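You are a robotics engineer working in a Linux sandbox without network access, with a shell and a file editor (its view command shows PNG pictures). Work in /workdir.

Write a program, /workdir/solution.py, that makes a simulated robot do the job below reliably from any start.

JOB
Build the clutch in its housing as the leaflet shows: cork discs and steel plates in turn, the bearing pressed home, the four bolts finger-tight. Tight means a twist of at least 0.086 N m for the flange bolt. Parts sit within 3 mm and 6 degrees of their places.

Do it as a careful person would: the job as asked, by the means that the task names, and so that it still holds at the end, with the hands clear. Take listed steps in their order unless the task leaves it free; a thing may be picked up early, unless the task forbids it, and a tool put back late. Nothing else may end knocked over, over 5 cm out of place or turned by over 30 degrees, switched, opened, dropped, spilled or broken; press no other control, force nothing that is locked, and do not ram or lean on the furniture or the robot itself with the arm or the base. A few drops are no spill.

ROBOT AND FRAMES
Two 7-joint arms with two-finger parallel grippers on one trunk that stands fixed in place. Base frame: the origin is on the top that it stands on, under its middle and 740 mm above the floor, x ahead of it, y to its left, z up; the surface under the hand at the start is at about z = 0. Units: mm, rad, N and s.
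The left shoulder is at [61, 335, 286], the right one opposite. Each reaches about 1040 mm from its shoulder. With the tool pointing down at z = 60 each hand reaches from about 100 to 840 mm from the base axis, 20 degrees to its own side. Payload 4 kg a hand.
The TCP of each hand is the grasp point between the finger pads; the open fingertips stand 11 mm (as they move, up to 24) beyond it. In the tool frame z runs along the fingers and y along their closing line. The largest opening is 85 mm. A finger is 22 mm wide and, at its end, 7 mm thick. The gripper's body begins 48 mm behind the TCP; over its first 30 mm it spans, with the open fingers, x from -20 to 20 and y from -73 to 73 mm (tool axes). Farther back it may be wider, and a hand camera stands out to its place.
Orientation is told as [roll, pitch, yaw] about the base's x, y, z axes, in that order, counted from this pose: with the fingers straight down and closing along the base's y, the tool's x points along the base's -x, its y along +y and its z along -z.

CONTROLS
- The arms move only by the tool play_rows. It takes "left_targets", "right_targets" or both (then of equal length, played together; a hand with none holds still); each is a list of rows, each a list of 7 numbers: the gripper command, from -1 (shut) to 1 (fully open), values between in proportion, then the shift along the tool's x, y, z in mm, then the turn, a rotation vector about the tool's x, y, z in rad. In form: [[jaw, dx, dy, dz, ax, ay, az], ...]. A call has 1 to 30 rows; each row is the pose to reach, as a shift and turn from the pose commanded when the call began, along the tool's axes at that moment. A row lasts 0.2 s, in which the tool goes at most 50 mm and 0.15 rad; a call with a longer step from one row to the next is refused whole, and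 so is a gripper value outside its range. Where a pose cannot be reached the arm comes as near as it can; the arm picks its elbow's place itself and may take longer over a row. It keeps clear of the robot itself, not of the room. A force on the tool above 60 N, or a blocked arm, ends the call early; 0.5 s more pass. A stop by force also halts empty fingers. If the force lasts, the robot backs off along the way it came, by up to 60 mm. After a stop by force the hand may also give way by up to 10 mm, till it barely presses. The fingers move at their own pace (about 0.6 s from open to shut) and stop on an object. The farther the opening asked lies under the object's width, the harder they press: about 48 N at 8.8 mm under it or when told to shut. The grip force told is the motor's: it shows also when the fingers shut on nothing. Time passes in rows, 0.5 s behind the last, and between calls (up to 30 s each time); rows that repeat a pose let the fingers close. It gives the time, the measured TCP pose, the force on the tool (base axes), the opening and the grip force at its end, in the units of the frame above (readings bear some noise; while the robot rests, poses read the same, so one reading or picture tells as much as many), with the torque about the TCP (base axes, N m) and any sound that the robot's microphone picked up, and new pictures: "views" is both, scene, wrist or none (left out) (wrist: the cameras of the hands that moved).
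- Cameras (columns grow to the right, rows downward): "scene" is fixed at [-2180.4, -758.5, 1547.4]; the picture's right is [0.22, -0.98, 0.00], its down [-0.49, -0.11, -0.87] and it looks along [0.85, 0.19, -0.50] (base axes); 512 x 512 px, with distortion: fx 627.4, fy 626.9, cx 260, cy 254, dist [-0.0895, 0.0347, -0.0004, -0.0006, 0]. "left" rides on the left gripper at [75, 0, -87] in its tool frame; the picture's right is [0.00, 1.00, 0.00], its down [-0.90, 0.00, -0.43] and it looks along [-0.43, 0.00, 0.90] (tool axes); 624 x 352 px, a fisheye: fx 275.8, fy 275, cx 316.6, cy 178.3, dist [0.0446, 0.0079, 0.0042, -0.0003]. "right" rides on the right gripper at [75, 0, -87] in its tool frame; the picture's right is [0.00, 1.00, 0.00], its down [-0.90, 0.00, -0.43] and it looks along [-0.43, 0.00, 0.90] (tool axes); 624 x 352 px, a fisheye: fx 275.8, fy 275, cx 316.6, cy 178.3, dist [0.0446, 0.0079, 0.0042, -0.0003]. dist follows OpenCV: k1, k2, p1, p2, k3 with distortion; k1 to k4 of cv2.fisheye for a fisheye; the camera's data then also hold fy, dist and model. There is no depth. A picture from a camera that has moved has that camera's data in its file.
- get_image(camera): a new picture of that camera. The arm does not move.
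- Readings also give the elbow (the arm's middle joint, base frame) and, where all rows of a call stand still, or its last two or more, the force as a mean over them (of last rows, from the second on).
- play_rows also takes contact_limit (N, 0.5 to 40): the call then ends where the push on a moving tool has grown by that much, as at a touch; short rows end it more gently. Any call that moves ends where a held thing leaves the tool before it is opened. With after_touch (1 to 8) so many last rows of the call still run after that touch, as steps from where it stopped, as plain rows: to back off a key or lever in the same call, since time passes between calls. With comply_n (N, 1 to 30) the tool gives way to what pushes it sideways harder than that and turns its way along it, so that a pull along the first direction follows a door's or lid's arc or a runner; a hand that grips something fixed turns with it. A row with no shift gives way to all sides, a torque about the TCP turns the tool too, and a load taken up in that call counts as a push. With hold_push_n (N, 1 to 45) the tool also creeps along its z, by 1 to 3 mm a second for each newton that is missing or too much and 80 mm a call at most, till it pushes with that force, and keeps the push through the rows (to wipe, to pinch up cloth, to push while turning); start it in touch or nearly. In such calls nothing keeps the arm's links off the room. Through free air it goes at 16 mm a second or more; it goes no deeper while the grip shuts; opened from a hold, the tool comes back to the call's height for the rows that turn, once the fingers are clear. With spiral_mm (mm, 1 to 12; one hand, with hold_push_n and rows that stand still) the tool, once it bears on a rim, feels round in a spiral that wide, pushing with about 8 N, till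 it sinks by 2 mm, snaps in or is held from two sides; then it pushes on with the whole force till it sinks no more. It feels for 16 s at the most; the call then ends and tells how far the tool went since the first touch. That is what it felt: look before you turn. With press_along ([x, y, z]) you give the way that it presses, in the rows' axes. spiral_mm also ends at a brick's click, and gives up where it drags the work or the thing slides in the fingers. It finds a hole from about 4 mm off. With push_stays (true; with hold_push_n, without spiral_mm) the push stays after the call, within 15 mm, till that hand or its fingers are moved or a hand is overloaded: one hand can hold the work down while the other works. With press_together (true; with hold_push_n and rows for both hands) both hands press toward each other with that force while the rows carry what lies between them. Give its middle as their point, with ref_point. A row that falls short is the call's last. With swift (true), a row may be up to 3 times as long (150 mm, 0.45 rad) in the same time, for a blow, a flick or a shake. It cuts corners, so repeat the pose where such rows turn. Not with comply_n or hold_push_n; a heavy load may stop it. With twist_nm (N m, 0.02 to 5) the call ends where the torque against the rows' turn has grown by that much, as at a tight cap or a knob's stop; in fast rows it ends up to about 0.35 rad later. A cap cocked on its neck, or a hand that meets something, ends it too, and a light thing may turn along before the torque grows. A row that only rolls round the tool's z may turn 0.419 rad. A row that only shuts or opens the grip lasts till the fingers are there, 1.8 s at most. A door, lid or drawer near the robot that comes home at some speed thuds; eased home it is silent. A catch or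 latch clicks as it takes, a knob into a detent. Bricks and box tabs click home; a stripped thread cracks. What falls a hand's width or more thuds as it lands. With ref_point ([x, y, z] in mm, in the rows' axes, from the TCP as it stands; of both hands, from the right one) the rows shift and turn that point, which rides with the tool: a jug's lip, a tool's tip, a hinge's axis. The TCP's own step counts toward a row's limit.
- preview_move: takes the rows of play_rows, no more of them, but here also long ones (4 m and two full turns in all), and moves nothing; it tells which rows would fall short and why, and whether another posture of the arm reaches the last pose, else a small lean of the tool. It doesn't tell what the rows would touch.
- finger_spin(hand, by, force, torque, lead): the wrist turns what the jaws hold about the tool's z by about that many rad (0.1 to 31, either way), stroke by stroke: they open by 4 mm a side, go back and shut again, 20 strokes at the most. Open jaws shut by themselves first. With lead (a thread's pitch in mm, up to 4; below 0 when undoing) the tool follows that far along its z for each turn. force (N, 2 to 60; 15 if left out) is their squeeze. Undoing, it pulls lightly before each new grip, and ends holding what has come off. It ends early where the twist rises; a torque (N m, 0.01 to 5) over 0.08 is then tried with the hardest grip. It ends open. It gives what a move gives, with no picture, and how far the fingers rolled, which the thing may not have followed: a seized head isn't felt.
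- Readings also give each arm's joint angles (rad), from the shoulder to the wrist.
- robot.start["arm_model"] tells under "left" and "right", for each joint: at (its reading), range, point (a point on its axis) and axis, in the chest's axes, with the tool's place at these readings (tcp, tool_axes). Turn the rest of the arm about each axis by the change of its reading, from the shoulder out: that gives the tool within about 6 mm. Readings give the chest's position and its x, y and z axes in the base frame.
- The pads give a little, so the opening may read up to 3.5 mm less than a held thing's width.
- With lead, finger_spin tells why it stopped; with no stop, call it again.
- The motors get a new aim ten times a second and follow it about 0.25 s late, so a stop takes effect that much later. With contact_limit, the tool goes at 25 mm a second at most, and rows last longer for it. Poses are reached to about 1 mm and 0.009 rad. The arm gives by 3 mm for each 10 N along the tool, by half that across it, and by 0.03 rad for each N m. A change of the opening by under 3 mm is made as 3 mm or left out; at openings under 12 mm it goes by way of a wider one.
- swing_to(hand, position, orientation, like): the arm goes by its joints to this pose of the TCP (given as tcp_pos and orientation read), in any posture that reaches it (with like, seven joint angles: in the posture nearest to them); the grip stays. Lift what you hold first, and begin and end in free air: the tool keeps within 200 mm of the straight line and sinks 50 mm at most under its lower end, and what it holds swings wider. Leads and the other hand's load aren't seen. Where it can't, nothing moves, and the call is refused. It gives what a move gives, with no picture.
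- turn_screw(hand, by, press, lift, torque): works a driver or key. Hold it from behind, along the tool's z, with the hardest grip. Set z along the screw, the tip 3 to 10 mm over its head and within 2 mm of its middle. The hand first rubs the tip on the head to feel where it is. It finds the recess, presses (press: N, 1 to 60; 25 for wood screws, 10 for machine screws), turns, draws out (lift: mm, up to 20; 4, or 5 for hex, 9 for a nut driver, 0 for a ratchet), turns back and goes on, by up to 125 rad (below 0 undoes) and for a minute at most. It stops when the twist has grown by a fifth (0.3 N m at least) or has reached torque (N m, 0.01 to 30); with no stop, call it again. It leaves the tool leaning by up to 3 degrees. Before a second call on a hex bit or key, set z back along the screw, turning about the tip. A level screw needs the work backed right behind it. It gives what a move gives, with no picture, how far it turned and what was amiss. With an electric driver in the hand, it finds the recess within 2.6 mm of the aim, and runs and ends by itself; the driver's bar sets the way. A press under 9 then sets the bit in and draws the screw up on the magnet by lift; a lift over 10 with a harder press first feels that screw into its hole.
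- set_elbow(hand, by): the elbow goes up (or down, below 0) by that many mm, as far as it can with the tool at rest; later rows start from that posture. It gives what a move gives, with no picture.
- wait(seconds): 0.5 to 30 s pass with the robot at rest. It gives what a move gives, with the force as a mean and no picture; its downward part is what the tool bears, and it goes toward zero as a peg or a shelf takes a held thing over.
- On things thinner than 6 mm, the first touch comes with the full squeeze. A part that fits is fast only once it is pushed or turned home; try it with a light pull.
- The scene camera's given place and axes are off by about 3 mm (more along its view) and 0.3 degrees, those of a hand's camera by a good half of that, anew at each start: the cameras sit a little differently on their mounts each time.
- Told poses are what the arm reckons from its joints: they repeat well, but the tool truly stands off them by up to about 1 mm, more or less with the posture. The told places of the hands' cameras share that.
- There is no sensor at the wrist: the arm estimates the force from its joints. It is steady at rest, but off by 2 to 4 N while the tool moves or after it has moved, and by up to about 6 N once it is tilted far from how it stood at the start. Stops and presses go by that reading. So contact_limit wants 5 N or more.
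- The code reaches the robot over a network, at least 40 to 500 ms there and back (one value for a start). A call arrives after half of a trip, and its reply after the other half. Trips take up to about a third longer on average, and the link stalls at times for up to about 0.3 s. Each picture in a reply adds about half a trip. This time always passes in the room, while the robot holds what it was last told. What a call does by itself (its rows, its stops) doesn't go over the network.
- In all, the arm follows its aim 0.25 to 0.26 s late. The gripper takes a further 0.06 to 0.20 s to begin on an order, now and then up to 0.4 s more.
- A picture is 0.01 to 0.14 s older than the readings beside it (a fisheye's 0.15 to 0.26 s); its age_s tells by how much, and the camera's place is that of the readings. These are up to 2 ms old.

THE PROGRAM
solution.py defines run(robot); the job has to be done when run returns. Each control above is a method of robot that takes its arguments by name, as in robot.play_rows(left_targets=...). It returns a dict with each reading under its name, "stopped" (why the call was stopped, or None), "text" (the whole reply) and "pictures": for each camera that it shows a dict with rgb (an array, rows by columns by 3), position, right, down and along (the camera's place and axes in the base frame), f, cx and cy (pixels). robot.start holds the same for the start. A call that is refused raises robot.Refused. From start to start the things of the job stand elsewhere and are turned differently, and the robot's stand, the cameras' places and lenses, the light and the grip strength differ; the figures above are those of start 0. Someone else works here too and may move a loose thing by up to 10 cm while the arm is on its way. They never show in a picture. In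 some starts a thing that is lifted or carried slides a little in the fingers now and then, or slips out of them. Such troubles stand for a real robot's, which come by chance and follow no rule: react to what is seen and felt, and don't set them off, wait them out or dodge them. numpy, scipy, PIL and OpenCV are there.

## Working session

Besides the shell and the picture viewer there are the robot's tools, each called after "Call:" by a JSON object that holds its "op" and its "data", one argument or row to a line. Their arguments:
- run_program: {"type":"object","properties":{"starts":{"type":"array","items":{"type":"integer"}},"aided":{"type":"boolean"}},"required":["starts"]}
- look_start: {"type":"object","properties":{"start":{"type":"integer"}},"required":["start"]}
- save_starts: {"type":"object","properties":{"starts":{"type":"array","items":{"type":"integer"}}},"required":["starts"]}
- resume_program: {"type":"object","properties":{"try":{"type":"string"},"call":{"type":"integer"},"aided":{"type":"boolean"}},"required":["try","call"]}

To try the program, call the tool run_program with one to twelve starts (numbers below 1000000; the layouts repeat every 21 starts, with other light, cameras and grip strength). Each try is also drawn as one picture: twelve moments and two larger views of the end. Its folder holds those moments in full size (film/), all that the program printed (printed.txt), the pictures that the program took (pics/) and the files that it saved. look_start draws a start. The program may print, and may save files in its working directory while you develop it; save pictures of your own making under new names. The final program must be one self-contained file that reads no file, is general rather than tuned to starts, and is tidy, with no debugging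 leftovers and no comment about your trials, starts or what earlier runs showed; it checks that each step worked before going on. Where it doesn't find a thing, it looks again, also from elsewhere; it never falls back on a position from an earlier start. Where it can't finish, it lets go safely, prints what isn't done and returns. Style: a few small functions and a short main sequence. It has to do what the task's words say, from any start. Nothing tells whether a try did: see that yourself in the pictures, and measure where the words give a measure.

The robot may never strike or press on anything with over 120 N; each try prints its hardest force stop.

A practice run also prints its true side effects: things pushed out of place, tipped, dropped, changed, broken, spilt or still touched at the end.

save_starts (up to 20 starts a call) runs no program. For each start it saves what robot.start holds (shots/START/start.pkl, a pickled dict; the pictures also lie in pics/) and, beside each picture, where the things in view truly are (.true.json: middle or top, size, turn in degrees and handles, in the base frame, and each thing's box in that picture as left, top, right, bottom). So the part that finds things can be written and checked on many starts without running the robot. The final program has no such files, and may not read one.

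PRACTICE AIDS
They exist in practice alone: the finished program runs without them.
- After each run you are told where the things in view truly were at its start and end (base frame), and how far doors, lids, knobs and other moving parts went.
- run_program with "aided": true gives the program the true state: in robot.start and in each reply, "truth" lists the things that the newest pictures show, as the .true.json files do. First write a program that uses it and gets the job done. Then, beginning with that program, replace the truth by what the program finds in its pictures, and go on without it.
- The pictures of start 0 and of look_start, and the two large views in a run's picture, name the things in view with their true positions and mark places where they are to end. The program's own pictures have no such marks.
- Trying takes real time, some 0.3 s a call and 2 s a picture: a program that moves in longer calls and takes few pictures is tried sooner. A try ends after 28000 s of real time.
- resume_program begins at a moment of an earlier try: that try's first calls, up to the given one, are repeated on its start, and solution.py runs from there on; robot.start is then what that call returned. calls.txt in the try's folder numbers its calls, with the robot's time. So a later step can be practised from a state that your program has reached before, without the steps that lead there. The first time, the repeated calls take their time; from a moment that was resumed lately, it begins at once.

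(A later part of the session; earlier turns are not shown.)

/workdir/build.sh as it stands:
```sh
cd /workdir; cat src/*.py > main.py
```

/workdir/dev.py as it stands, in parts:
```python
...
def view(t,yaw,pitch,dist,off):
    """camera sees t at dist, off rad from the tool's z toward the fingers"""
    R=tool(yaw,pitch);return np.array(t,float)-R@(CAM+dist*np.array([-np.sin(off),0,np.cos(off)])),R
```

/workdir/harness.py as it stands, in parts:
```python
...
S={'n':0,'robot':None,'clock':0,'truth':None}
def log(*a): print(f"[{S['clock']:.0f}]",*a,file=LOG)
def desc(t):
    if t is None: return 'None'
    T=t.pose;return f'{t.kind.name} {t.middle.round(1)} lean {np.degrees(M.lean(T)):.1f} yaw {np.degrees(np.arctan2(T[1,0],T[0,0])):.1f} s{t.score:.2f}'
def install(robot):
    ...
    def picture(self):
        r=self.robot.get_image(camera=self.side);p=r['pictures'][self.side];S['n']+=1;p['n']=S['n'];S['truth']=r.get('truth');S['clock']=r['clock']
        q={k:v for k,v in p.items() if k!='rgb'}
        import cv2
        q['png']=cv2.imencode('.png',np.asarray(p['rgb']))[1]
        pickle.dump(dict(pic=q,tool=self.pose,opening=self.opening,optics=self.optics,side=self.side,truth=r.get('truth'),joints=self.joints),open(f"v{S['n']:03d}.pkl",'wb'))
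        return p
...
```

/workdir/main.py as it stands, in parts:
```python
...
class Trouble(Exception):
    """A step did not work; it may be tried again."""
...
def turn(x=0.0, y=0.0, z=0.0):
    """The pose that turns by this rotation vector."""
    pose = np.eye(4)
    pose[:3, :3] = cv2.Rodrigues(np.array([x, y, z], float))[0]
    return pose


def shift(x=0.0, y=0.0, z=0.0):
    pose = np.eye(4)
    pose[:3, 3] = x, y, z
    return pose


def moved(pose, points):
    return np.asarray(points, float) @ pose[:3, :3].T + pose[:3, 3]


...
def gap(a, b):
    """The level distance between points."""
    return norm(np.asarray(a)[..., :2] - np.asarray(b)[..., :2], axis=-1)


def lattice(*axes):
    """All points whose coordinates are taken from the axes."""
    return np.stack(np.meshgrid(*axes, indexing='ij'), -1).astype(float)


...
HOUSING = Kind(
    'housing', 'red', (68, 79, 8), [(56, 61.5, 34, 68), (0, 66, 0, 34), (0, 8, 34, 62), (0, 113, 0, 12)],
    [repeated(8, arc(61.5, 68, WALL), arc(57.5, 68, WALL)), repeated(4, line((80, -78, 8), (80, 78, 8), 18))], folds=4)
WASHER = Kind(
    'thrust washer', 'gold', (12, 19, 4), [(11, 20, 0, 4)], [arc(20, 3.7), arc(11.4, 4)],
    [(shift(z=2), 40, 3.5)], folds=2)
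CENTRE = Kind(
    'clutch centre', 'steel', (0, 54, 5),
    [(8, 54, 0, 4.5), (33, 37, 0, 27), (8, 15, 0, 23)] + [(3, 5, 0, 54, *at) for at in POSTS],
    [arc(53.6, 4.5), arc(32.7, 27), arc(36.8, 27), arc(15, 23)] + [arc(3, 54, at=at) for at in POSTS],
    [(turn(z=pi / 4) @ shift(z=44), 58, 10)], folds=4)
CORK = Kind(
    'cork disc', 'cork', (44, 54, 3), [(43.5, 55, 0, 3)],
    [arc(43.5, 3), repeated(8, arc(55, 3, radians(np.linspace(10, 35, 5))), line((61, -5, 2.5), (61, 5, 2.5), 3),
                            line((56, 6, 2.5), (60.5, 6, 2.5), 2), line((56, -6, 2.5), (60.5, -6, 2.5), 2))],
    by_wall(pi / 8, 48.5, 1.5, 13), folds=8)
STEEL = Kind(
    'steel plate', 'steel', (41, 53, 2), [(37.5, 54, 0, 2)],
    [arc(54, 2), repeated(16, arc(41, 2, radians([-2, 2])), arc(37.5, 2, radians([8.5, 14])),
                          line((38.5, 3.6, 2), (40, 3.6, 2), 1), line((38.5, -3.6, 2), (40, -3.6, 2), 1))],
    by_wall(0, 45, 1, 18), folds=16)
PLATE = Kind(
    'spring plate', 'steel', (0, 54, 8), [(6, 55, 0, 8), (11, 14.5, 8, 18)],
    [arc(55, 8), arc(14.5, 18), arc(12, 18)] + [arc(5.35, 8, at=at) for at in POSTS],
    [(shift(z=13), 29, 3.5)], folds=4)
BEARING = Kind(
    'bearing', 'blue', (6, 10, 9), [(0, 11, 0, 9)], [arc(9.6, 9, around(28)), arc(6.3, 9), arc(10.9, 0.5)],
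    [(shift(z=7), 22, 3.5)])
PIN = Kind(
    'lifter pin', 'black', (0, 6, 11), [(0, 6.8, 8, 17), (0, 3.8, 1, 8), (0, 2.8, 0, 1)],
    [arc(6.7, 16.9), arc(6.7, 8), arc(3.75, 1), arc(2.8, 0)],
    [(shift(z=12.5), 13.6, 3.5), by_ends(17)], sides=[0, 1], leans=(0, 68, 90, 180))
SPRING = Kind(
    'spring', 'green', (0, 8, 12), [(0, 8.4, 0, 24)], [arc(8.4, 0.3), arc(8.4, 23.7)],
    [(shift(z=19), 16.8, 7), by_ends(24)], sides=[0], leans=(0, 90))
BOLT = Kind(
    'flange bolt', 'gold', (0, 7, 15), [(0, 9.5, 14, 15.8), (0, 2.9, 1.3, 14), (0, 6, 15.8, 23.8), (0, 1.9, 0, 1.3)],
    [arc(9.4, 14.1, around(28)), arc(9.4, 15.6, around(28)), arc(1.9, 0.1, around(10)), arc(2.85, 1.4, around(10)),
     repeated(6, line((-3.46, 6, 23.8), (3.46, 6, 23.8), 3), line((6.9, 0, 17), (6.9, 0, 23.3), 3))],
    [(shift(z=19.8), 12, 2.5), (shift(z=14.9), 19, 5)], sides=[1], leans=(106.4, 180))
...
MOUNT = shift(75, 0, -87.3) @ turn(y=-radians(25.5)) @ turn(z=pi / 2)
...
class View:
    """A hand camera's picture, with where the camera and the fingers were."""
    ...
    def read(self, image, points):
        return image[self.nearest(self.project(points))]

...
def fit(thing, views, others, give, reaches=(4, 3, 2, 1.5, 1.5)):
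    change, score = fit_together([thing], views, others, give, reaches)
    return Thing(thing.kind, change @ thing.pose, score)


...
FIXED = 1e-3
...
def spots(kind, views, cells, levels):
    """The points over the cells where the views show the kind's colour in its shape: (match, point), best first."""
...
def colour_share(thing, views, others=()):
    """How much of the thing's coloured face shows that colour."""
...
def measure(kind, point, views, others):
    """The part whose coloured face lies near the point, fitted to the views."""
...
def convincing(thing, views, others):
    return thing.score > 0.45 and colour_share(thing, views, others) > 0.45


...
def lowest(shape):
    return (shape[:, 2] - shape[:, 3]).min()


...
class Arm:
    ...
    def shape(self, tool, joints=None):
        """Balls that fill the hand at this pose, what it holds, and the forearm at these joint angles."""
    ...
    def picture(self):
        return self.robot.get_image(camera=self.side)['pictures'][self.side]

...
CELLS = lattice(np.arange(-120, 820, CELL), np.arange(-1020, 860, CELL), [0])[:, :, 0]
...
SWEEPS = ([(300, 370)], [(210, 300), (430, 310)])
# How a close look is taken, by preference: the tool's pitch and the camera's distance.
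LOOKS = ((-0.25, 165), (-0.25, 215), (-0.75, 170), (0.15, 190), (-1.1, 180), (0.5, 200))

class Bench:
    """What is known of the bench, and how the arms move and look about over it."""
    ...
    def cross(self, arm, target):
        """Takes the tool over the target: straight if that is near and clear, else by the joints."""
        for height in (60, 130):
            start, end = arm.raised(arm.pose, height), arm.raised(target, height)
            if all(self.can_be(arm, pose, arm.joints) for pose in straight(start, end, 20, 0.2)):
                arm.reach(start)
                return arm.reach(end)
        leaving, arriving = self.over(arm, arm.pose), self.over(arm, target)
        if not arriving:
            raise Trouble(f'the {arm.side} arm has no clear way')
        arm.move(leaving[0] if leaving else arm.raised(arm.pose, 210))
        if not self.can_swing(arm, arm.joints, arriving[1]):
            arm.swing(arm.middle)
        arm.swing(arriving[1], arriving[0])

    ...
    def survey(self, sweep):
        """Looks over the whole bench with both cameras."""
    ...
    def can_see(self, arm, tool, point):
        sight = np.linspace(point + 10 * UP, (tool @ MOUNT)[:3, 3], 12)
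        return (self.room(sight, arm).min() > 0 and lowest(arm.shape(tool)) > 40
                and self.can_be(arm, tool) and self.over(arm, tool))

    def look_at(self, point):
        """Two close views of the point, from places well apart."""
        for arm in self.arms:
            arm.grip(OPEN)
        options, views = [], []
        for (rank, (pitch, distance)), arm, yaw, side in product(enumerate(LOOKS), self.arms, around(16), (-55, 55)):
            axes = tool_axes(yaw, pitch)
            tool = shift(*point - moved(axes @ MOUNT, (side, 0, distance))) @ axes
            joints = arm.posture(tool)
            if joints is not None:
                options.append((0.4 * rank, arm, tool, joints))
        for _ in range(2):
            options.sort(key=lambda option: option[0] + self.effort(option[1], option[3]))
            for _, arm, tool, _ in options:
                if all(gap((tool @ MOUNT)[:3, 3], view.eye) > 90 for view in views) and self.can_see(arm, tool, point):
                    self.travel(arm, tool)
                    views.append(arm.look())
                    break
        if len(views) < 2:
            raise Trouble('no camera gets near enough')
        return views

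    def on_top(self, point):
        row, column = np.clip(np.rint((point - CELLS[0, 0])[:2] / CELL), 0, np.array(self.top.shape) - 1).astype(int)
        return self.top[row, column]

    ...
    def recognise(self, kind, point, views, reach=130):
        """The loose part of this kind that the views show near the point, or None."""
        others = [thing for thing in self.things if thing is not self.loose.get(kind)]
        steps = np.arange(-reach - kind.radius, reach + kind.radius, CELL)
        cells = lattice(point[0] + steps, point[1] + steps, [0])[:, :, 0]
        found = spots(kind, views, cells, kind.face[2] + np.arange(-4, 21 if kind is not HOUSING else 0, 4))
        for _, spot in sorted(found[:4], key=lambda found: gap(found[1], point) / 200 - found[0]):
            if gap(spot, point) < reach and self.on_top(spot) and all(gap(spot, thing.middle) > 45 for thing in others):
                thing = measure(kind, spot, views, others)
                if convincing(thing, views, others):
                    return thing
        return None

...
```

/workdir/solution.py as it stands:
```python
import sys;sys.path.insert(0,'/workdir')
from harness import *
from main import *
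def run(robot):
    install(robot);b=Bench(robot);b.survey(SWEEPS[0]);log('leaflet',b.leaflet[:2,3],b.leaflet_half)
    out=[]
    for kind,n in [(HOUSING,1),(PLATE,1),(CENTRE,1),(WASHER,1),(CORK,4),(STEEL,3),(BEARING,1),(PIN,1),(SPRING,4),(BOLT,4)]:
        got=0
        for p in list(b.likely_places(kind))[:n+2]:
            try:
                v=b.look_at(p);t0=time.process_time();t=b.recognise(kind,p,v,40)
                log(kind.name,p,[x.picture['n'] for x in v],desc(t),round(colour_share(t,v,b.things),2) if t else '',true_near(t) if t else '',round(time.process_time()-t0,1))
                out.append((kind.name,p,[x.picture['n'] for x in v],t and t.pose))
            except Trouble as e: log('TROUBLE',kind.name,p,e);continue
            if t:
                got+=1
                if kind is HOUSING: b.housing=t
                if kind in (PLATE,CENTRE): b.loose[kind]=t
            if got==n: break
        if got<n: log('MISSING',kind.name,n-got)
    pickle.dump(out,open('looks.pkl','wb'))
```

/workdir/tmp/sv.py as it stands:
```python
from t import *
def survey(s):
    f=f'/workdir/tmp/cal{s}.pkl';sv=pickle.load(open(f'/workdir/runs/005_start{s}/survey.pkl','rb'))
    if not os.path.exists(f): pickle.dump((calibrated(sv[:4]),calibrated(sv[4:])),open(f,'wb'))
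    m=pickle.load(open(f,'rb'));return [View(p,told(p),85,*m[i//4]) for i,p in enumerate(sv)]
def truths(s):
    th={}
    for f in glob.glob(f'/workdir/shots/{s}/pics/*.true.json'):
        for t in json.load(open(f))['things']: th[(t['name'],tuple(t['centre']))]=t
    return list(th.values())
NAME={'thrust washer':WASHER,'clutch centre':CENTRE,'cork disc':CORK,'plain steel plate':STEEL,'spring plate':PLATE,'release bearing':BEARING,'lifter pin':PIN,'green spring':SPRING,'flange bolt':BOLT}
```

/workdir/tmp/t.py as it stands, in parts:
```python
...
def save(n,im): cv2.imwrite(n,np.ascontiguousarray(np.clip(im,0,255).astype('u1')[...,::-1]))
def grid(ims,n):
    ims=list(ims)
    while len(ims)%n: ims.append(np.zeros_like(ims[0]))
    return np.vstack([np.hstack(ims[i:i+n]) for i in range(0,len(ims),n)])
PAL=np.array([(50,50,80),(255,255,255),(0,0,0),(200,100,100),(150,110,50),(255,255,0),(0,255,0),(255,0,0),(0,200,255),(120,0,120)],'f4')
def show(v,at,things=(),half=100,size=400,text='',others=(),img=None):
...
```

```bash
cd /workdir; sed -i "s/;S\['clock'\]=r\['clock'\]$//" harness.py; grep -n "get_image" harness.py; cat >> harness.py <<'E'
def guarded(f):
    def g(robot):
        install(robot)
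        try: f(robot)
        except Exception: log(traceback.format_exc());print('CRASH',traceback.format_exc()[-300:])
    return g
E
sed -i 's/^def run(robot):/@guarded\ndef run(robot):/; s/    install(robot);b=/    b=/' solution.py; rm -rf runs/014_*
```

```text
23:        r=self.robot.get_image(camera=self.side);p=r['pictures'][self.side];S['n']+=1;p['n']=S['n'];S['truth']=r.get('truth')
```

Call:
{"op": "run_program", "data": {
  "starts": [16],
  "aided": true
}}

```text
start 16: the program ran to its end; ended at 461 s after 250 calls; force stops 3, the hardest at 86 N; side effects: none; picture: runs/015_start16/film.png
truly, at the start (base frame, mm): thrust washer middle [418.0, 325.0, 18.0], turned -90.0 degrees; clutch centre middle [428.0, -109.0, 27.0], turned -72.0 degrees; cork disc middle [246.0, 65.0, 14.0], turned -78.0 degrees; plain steel plate middle [266.0, -265.0, 13.0], turned -84.0 degrees; cork disc middle [246.0, 215.0, 14.0], turned -60.0 degrees; plain steel plate middle [264.0, -415.0, 13.0], turned -70.0 degrees; cork disc middle [396.0, 65.0, 14.0], turned -42.0 degrees; plain steel plate middle [416.0, -268.0, 13.0], turned -56.0 degrees; cork disc middle [396.0, 215.0, 14.0], turned -24.0 degrees; spring plate middle [283.0, -322.0, 23.0], turned -167.0 degrees; lifter pin middle [443.0, -325.0, 21.0], turned 152.0 degrees; green spring middle [627.0, 204.0, 12.0], turned -153.0 degrees; green spring middle [283.0, 381.0, 12.0], turned 88.0 degrees; green spring middle [515.0, 314.0, 12.0], turned -146.0 degrees; green spring middle [275.0, 334.0, 20.0], turned 162.0 degrees; release bearing middle [466.0, -587.0, 5.0], turned -11.0 degrees
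truly, at the end (base frame, mm): thrust washer middle [418.0, 325.0, 18.0], turned -90.0 degrees; clutch centre middle [450.0, -107.0, 27.0], turned -71.0 degrees; cork disc middle [246.0, 65.0, 14.0], turned -78.0 degrees; plain steel plate middle [266.0, -265.0, 13.0], turned -84.0 degrees; cork disc middle [246.0, 215.0, 14.0], turned -60.0 degrees; plain steel plate middle [264.0, -415.0, 13.0], turned -70.0 degrees; cork disc middle [396.0, 65.0, 14.0], turned -42.0 degrees; plain steel plate middle [416.0, -268.0, 13.0], turned -56.0 degrees; cork disc middle [396.0, 215.0, 14.0], turned -24.0 degrees; spring plate middle [283.0, -322.0, 23.0], turned -167.0 degrees; lifter pin middle [443.0, -325.0, 21.0], turned 152.0 degrees; green spring middle [627.0, 204.0, 12.0], turned -153.0 degrees; green spring middle [283.0, 381.0, 12.0], turned 88.0 degrees; green spring middle [515.0, 314.0, 12.0], turned -146.0 degrees; green spring middle [275.0, 334.0, 20.0], turned 162.0 degrees; release bearing middle [466.0, -587.0, 5.0], turned -11.0 degrees
```

```bash
cd /workdir; cut -c1-260 runs/015_start16/log.txt
```

```text
[62] leaflet [ 534. -217.] 207.0
[77] housing [ 276. -100.   20.] [13, 14] None   0.8
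[87] TROUBLE housing [416. -72.  12.] the right arm fell short
[94] housing [ 418. -130.   12.] [16, 17] None   0.1
[94] MISSING housing 1
[118] spring plate [ 284. -324.   20.] [18, 19] spring plate [ 283.4 -322.4   22.6] lean 0.1 yaw 13.5 s0.87 0.76 TRUE [283.0, -322.0, 23.0] yaw -167.0 tilt 0 2.4
[134] TROUBLE clutch centre [ 426. -108.    9.] the left arm fell short
[138] TROUBLE clutch centre [ 416. -268.   17.] the left arm fell short
[144] clutch centre [284. -84.  17.] [21, 22] None   7.8
[144] MISSING clutch centre 1
[156]    ! left stopped in row 3 (left hand): the force on the tool passed its limit at 80 N (the readings are from after the stop); the commanded pose is now the measured one [] p [249.  -34.9  77.2] F [-0.8 -1.2  0.1] w 85.3
[156] TROUBLE thrust washer [418. 324.  16.] the left arm was stopped: stopped in row 3 (left hand): the force on the tool passed its limit at 80 N (the readings are from after the stop); the commanded pose is now the measured one
[157]    ! left stopped in row 3 (left hand): the force on the tool passed its limit at 86 N (the readings are from after the stop); the commanded pose is now the measured one [] p [250.  -32.6  78.2] F [ 1.1 -1.9 -0.2] w 85.3
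[157] TROUBLE thrust washer [446. 340.   8.] the left arm was stopped: stopped in row 3 (left hand): the force on the tool passed its limit at 86 N (the readings are from after the stop); the commanded pose is now the measured one
[195] thrust washer [  72. -412.   16.] [23, 24] None   0.6
[195] MISSING thrust washer 1
[213] cork disc [396. 214.  15.] [25, 26] cork disc [396.4 215.1  13.5] lean 0.0 yaw 21.1 s0.89 0.84 TRUE [396.0, 215.0, 14.0] yaw -24.0 tilt 0 1.3
[220] cork disc [396.  64.  15.] [27, 28] cork disc [396.4  64.9  13.5] lean 0.0 yaw 3.1 s0.76 0.83 TRUE [396.0, 65.0, 14.0] yaw -42.0 tilt 0 1.4
[227] cork disc [246. 214.  15.] [29, 30] cork disc [246.5 215.1  13.5] lean 0.0 yaw 30.1 s0.77 0.83 TRUE [246.0, 215.0, 14.0] yaw -60.0 tilt 0 1.2
[234] cork disc [246.  64.  15.] [31, 32] cork disc [246.3  65.2  13.5] lean 0.0 yaw 12.0 s0.86 0.83 TRUE [246.0, 65.0, 14.0] yaw -78.0 tilt 0 1.1
[240]    ! right stopped in row 5 (right hand): the force on the tool passed its limit at 63 N (the readings are from after the stop); the commanded pose is now the measured one [] p [265.3 -47.2  76.2] F [-1.8  1.9 -1. ] w 85.3
[240] TROUBLE steel plate [ 416. -268.   14.] the right arm was stopped: stopped in row 5 (right hand): the force on the tool passed its limit at 63 N (the readings are from after the stop); the commanded pose is now the measured one
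[264] steel plate [ 264. -416.   14.] [33, 34] steel plate [ 263.4 -415.1   13. ] lean 0.0 yaw 19.9 s0.81 0.99 TRUE [264.0, -415.0, 13.0] yaw -70.0 tilt 0 1.0
[275] TROUBLE steel plate [ 428. -108.    6.] the left arm fell short
[282] steel plate [ 266. -264.   14.] [36, 37] steel plate [ 266.4 -265.5   13. ] lean 0.0 yaw 6.0 s0.86 0.97 TRUE [266.0, -265.0, 13.0] yaw -84.0 tilt 0 0.9
[290] steel plate [ 304. -188.    6.] [38, 39] None   0.1
[290] MISSING steel plate 1
[310] bearing [ 464. -586.   13.] [40, 41] bearing [ 465.6 -588.2    4.5] lean 0.0 yaw 57.6 s0.76 0.82 TRUE [466.0, -587.0, 5.0] yaw -11.0 tilt 0 0.5
[326] lifter pin [ 426. -108.   23.] [42, 43] lifter pin [ 452.9 -106.3   20.3] lean 43.7 yaw -173.1 s0.57 0.91 TRUE [443.0, -325.0, 21.0] yaw 152.0 tilt 0 1.8
[340] spring [512. 314.  16.] [44, 45] spring [514.9 314.2   9.1] lean 0.0 yaw -59.5 s0.79 0.86 TRUE [515.0, 314.0, 12.0] yaw -146.0 tilt 0 1.0
[347] spring [276. 330.  24.] [46, 47] spring [275.9 333.9  16.5] lean 0.0 yaw 83.2 s0.68 0.78 TRUE [275.0, 334.0, 20.0] yaw 162.0 tilt 0 0.9
[353] spring [284. 380.  16.] [48, 49] spring [282.7 380.9  12. ] lean 0.0 yaw 90.1 s0.57 0.86 TRUE [283.0, 381.0, 12.0] yaw 88.0 tilt 0 0.9
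[361] spring [630. 204.  16.] [50, 51] spring [627.7 204.1   7.3] lean 0.0 yaw -171.8 s0.54 0.85 TRUE [627.0, 204.0, 12.0] yaw -153.0 tilt 0 1.0
[380] flange bolt [ 256. -616.   19.] [52, 53] flange bolt [ 252.  -618.1   10.2] lean 106.4 yaw 120.8 s0.67 0.86 TRUE [252.0, -618.0, 10.0] yaw -59.0 tilt 107 2.5
[402] flange bolt [  76. -426.   19.] [54, 55] flange bolt [  70.2 -425.1   10.2] lean 106.4 yaw 40.1 s0.79 0.83 TRUE [252.0, -618.0, 10.0] yaw -59.0 tilt 107 2.1
[425] flange bolt [428. 336.  19.] [56, 57] None   5.7
[436] flange bolt [428. 314.  19.] [58, 59] None   6.2
[446] flange bolt [406. 314.  19.] [60, 61] None   8.1
[461] flange bolt [406. 332.  19.] [62, 63] None   5.9
[461] MISSING flange bolt 2
```

```bash
cd /workdir/tmp; cat > v.py <<'E'
from sv import *
def V(run,n):
    d=pickle.load(open(f'/workdir/runs/{run}/v{n:03d}.pkl','rb'));p=dict(d['pic']);p['rgb']=cv2.imdecode(p['png'],1)
    op=d['optics']
    if op is None:
        for f in sorted(glob.glob(f'/workdir/runs/{run}/v*.pkl'))[::-1]:
            e=pickle.load(open(f,'rb'))
            if e['side']==d['side'] and e['optics'] is not None: op=e['optics'];break
    v=View(p,d['tool'],d['opening'],*op);v.truth=d['truth'];v.side=d['side'];v.joints=d['joints'];v.optics=op;return v
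E
cat > c.py <<'E'
from v import *
R='015_start16';vs=[V(R,13),V(R,14)];pt=np.array([276,-100,20.])
steps=np.arange(-150,150,CELL);cells=lattice(pt[0]+steps,pt[1]+steps,[0])[:,:,0]
sp=spots(HOUSING,vs,cells,[4]);print(sp[:3]);sp=spots(HOUSING,vs,cells,[8]);print(sp[:3])
t=measure(HOUSING,sp[0][1],vs,[]);print(desc(t),colour_share(t,vs))
ims=[show(v,t.middle,[t],170) for v in vs]+[show(vs[0],t.middle,[],170,img=PAL[vs[0].colours])]
for a,p in ((44,(515,314,12)),(50,(627,204,12)),(46,(275,334,20))):
    vs=[V(R,a),V(R,a+1)];t=measure(SPRING,np.array(p,float),vs,[]);print(desc(t));ims+=[show(v,t.middle,[t],30) for v in vs]
save('a.png',grid(ims,3))
E
python c.py; grep -n "" ../runs/015_start16/calls.txt | sed -n '36,50p' | cut -c1-200
```

```text
[(np.float32(0.10866231), array([274., -98.,   4.])), (np.float32(0.080263436), array([424., -70.,   4.]))]
[(np.float32(0.1292961), array([274., -98.,   8.]))]
housing [ 276.6 -100.    34. ] lean 0.0 yaw 0.1 s0.71 0.0
spring [514.9 314.2   9.1] lean 0.0 yaw -57.2 s0.79
spring [627.1 204.8   5.6] lean 0.0 yaw -118.0 s0.51
spring [275.9 333.8  15.9] lean 0.0 yaw 113.4 s0.68
36:36 61.1 s play_rows
37:37 62.1 s play_rows
38:38 62.1 s get_image
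39:39 72.4 s swing_to
40:40 73.7 s play_rows
41:41 73.7 s get_image
42:42 75.9 s play_rows
43:43 76.9 s play_rows
44:44 76.9 s get_image
45:45 80.0 s play_rows
46:46 80.9 s play_rows
47:47 81.0 s get_image
48:48 82.0 s play_rows
49:49 83.4 s play_rows
50:50 84.3 s play_rows
```

View /workdir/tmp/a.png

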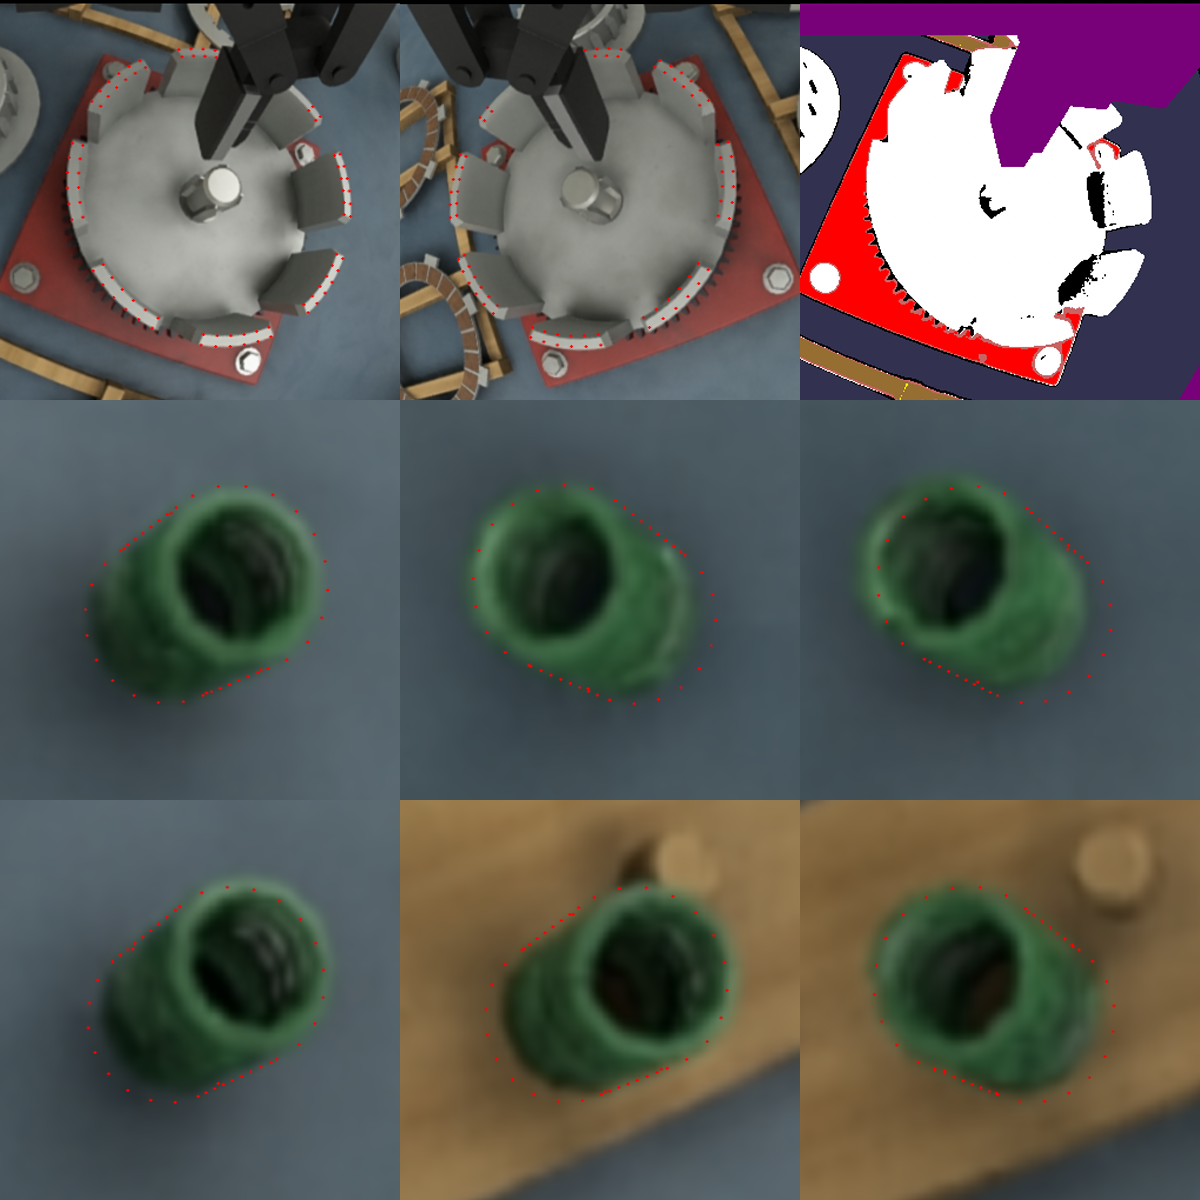

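```bash
cd /workdir; python - <<'E'
p='src/b_parts.py';s=open(p).read()
s=s.replace("(0, 113, 0, 12)]","(0, 113, 0, 8)]")
open(p,'w').write(s)
p='src/f_bench.py';s=open(p).read()
s=s.replace("LOOKS = ((-0.25, 165), (-0.25, 215), (-0.75, 170), (0.15, 190), (-1.1, 180), (0.5, 200))","LOOKS = ((-0.25, 180), (-0.25, 220), (-0.75, 190), (0.15, 190), (-1.1, 200), (0.5, 200))\nHEADROOM = 76   # over the housing and whatever lies on the bench")
s=s.replace("lowest(arm.shape(tool)) > 40","lowest(arm.shape(tool)) > HEADROOM")
s=s.replace("for height in (60, 130):","for height in (HEADROOM, 130):")
s=s.replace("(side, 0, distance)","(side, -35, distance)")
s=s.replace("tool = shift(*point - moved(axes @ MOUNT, (side, -35, distance))) @ axes","tool = shift(*point[:2], max(point[2], 14)) @ shift(*-moved(axes @ MOUNT, (side, -35, distance))) @ axes")
s=s.replace("np.arange(-4, 21 if kind is not HOUSING else 0, 4)","np.arange(-4, 21, 4)")
s=s.replace('''    def on_top(''','''    def locate_housing(self):
        for _, point in spots(HOUSING, self.views, CELLS, [8]):
            if self.on_top(point):
                housing = measure(HOUSING, point, [view for view in self.views if gap(view.eye, point) < 260], [])
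                views = self.look_at(housing.middle)
                housing = fit(housing, views, [], (3, 3, 0.3, FIXED, FIXED, 0.05))
                if convincing(housing, views, []):
                    return housing
        raise Trouble('the housing was not found')

    def on_top(''')
open(p,'w').write(s)
E
sh build.sh; cat >> harness.py <<'E'
ALL={}
def remember():
    for x in S['truth'] or []:
        for k in [k for k in ALL if k[0]==x['name'] and np.linalg.norm(np.array(k[1])-x['centre'])<6]: del ALL[k]
        ALL[(x['name'],tuple(x['centre']))]=x
E
sed -i "s/^        return p$/        remember();return p/" harness.py
cat > solution.py <<'E'
import sys;sys.path.insert(0,'/workdir')
from harness import *
from main import *
NAME={'thrust washer':WASHER,'clutch centre':CENTRE,'cork disc':CORK,'plain steel plate':STEEL,'spring plate':PLATE,'release bearing':BEARING,'lifter pin':PIN,'green spring':SPRING,'flange bolt':BOLT}
@guarded
def run(robot):
    b=Bench(robot);b.survey(SWEEPS[0]);log('leaflet',b.leaflet[:2,3],b.leaflet_half)
    b.housing=b.locate_housing();log(desc(b.housing))
    todo=[(NAME[n],np.array(c)) for n,c in ALL if n in NAME and b.on_top(np.array(c))]
    for _,p in spots(BOLT,b.views,CELLS,[15])[:14]:
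        if b.on_top(p) and all(gap(p,c)>(30 if k is WASHER else 12) for k,c in todo) and sum(k is BOLT for k,c in todo)<4: todo.append((BOLT,p))
    todo.sort(key=lambda t:t[1][1]);out=[];corks=0
    for kind,p in todo:
        corks+=kind is CORK
        if kind is CORK and corks>1: continue
        try:
            v=b.look_at(np.r_[p[:2],14]);log(kind.name,p,[x.picture['n'] for x in v])
            out.append((kind.name,p,[x.picture['n'] for x in v]))
        except Trouble as e: log('TROUBLE',kind.name,p,e)
        pickle.dump((out,list(ALL.values())),open('looks.pkl','wb'))
E
cd tmp; cat > c.py <<'E'
from v import *
R='015_start16';vs=[V(R,i) for i in range(1,13)]
t0=time.time();v,pt=spots(HOUSING,vs,CELLS,[8])[0];print(v,pt,time.time()-t0)
h=measure(HOUSING,pt,[w for w in vs if gap(w.eye,pt)<260],[]);print(desc(h),time.time()-t0);c=[V(R,13),V(R,14)];h=fit(h,c,[],(3,3,.3,FIXED,FIXED,.05));print(desc(h),colour_share(h,c))
E
python c.py
```

```text
0.31426245 [278. -98.   8.] 2.2242660522460938
housing [ 276.2 -100.1   34. ] lean 0.0 yaw 90.0 s0.93 3.767211675643921
housing [276.5 -99.9  34.1] lean 0.0 yaw 89.6 s0.64 0.9242424242424242
```

Call:
{"op": "run_program", "data": {
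  "starts": [20],
  "aided": true
}}

```text
start 20: the program ran to its end; ended at 227 s after 152 calls; force stops 0; side effects: none; picture: runs/016_start20/film.png
truly, at the start (base frame, mm): thrust washer middle [465.0, 251.0, 18.0], turned -87.0 degrees; clutch centre middle [467.0, -196.0, 27.0], turned 97.0 degrees; cork disc middle [246.0, -35.0, 14.0], turned -78.0 degrees; plain steel plate middle [246.0, -365.0, 13.0], turned -83.0 degrees; cork disc middle [246.0, 115.0, 14.0], turned -60.0 degrees; plain steel plate middle [246.0, -515.0, 13.0], turned -69.0 degrees; cork disc middle [396.0, -35.0, 14.0], turned -42.0 degrees; plain steel plate middle [396.0, -365.0, 13.0], turned -55.0 degrees; cork disc middle [396.0, 115.0, 14.0], turned -24.0 degrees; spring plate middle [378.0, -386.0, 23.0], turned 67.0 degrees; lifter pin middle [169.0, -713.0, 9.0], turned 176.0 degrees; green spring middle [120.0, 256.0, 12.0], turned -134.0 degrees; green spring middle [368.0, 338.0, 12.0], turned -157.0 degrees; green spring middle [24.0, 114.0, 12.0], turned 57.0 degrees; green spring middle [521.0, 43.0, 12.0], turned -85.0 degrees; release bearing middle [497.0, -588.0, 5.0], turned 153.0 degrees
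truly, at the end (base frame, mm): thrust washer middle [465.0, 251.0, 18.0], turned -87.0 degrees; clutch centre middle [467.0, -196.0, 27.0], turned 97.0 degrees; cork disc middle [246.0, -35.0, 14.0], turned -78.0 degrees; plain steel plate middle [246.0, -365.0, 13.0], turned -83.0 degrees; cork disc middle [246.0, 115.0, 14.0], turned -60.0 degrees; plain steel plate middle [246.0, -515.0, 13.0], turned -69.0 degrees; cork disc middle [396.0, -35.0, 14.0], turned -42.0 degrees; cork disc middle [396.0, 115.0, 14.0], turned -24.0 degrees; spring plate middle [378.0, -386.0, 23.0], turned 67.0 degrees; green spring middle [120.0, 256.0, 12.0], turned -134.0 degrees; green spring middle [368.0, 338.0, 12.0], turned -157.0 degrees; green spring middle [24.0, 114.0, 12.0], turned 57.0 degrees; peg board middle [371.0, 246.0, 8.0], turned -177.0 degrees; disc rest middle [321.0, 38.0, 6.0], turned -90.0 degrees
```

```bash
cd /workdir; cut -c1-200 runs/016_start20/log.txt
```

```text
[59] leaflet [ 562. -260.] 206.0
[72] housing [ 275.7 -199.4   34.5] lean 0.0 yaw 90.1 s0.72
[82] flange bolt [ 276. -724.   15.] [15, 16]
[87] lifter pin [ 169. -713.    9.] [17, 18]
[94] flange bolt [ 394. -702.   10.] [19, 20]
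[100] flange bolt [ 588. -610.   10.] [21, 22]
[105] bearing [ 497. -588.    5.] [23, 24]
[110] steel plate [ 246. -515.   13.] [25, 26]
[132] flange bolt [  75. -515.   10.] [27, 28]
[140] spring plate [ 378. -386.   23.] [29, 30]
[162] steel plate [ 246. -365.   13.] [31, 32]
[168] steel plate [ 396. -365.   13.] [33, 34]
[174] clutch centre [ 467. -196.   27.] [35, 36]
[180] cork disc [246. -35.  14.] [37, 38]
[185] spring [521.  43.  12.] [39, 40]
[208] spring [ 24. 114.  12.] [41, 42]
[215] thrust washer [465. 251.  18.] [43, 44]
[221] spring [120. 256.  12.] [45, 46]
[227] spring [368. 338.  12.] [47, 48]
```

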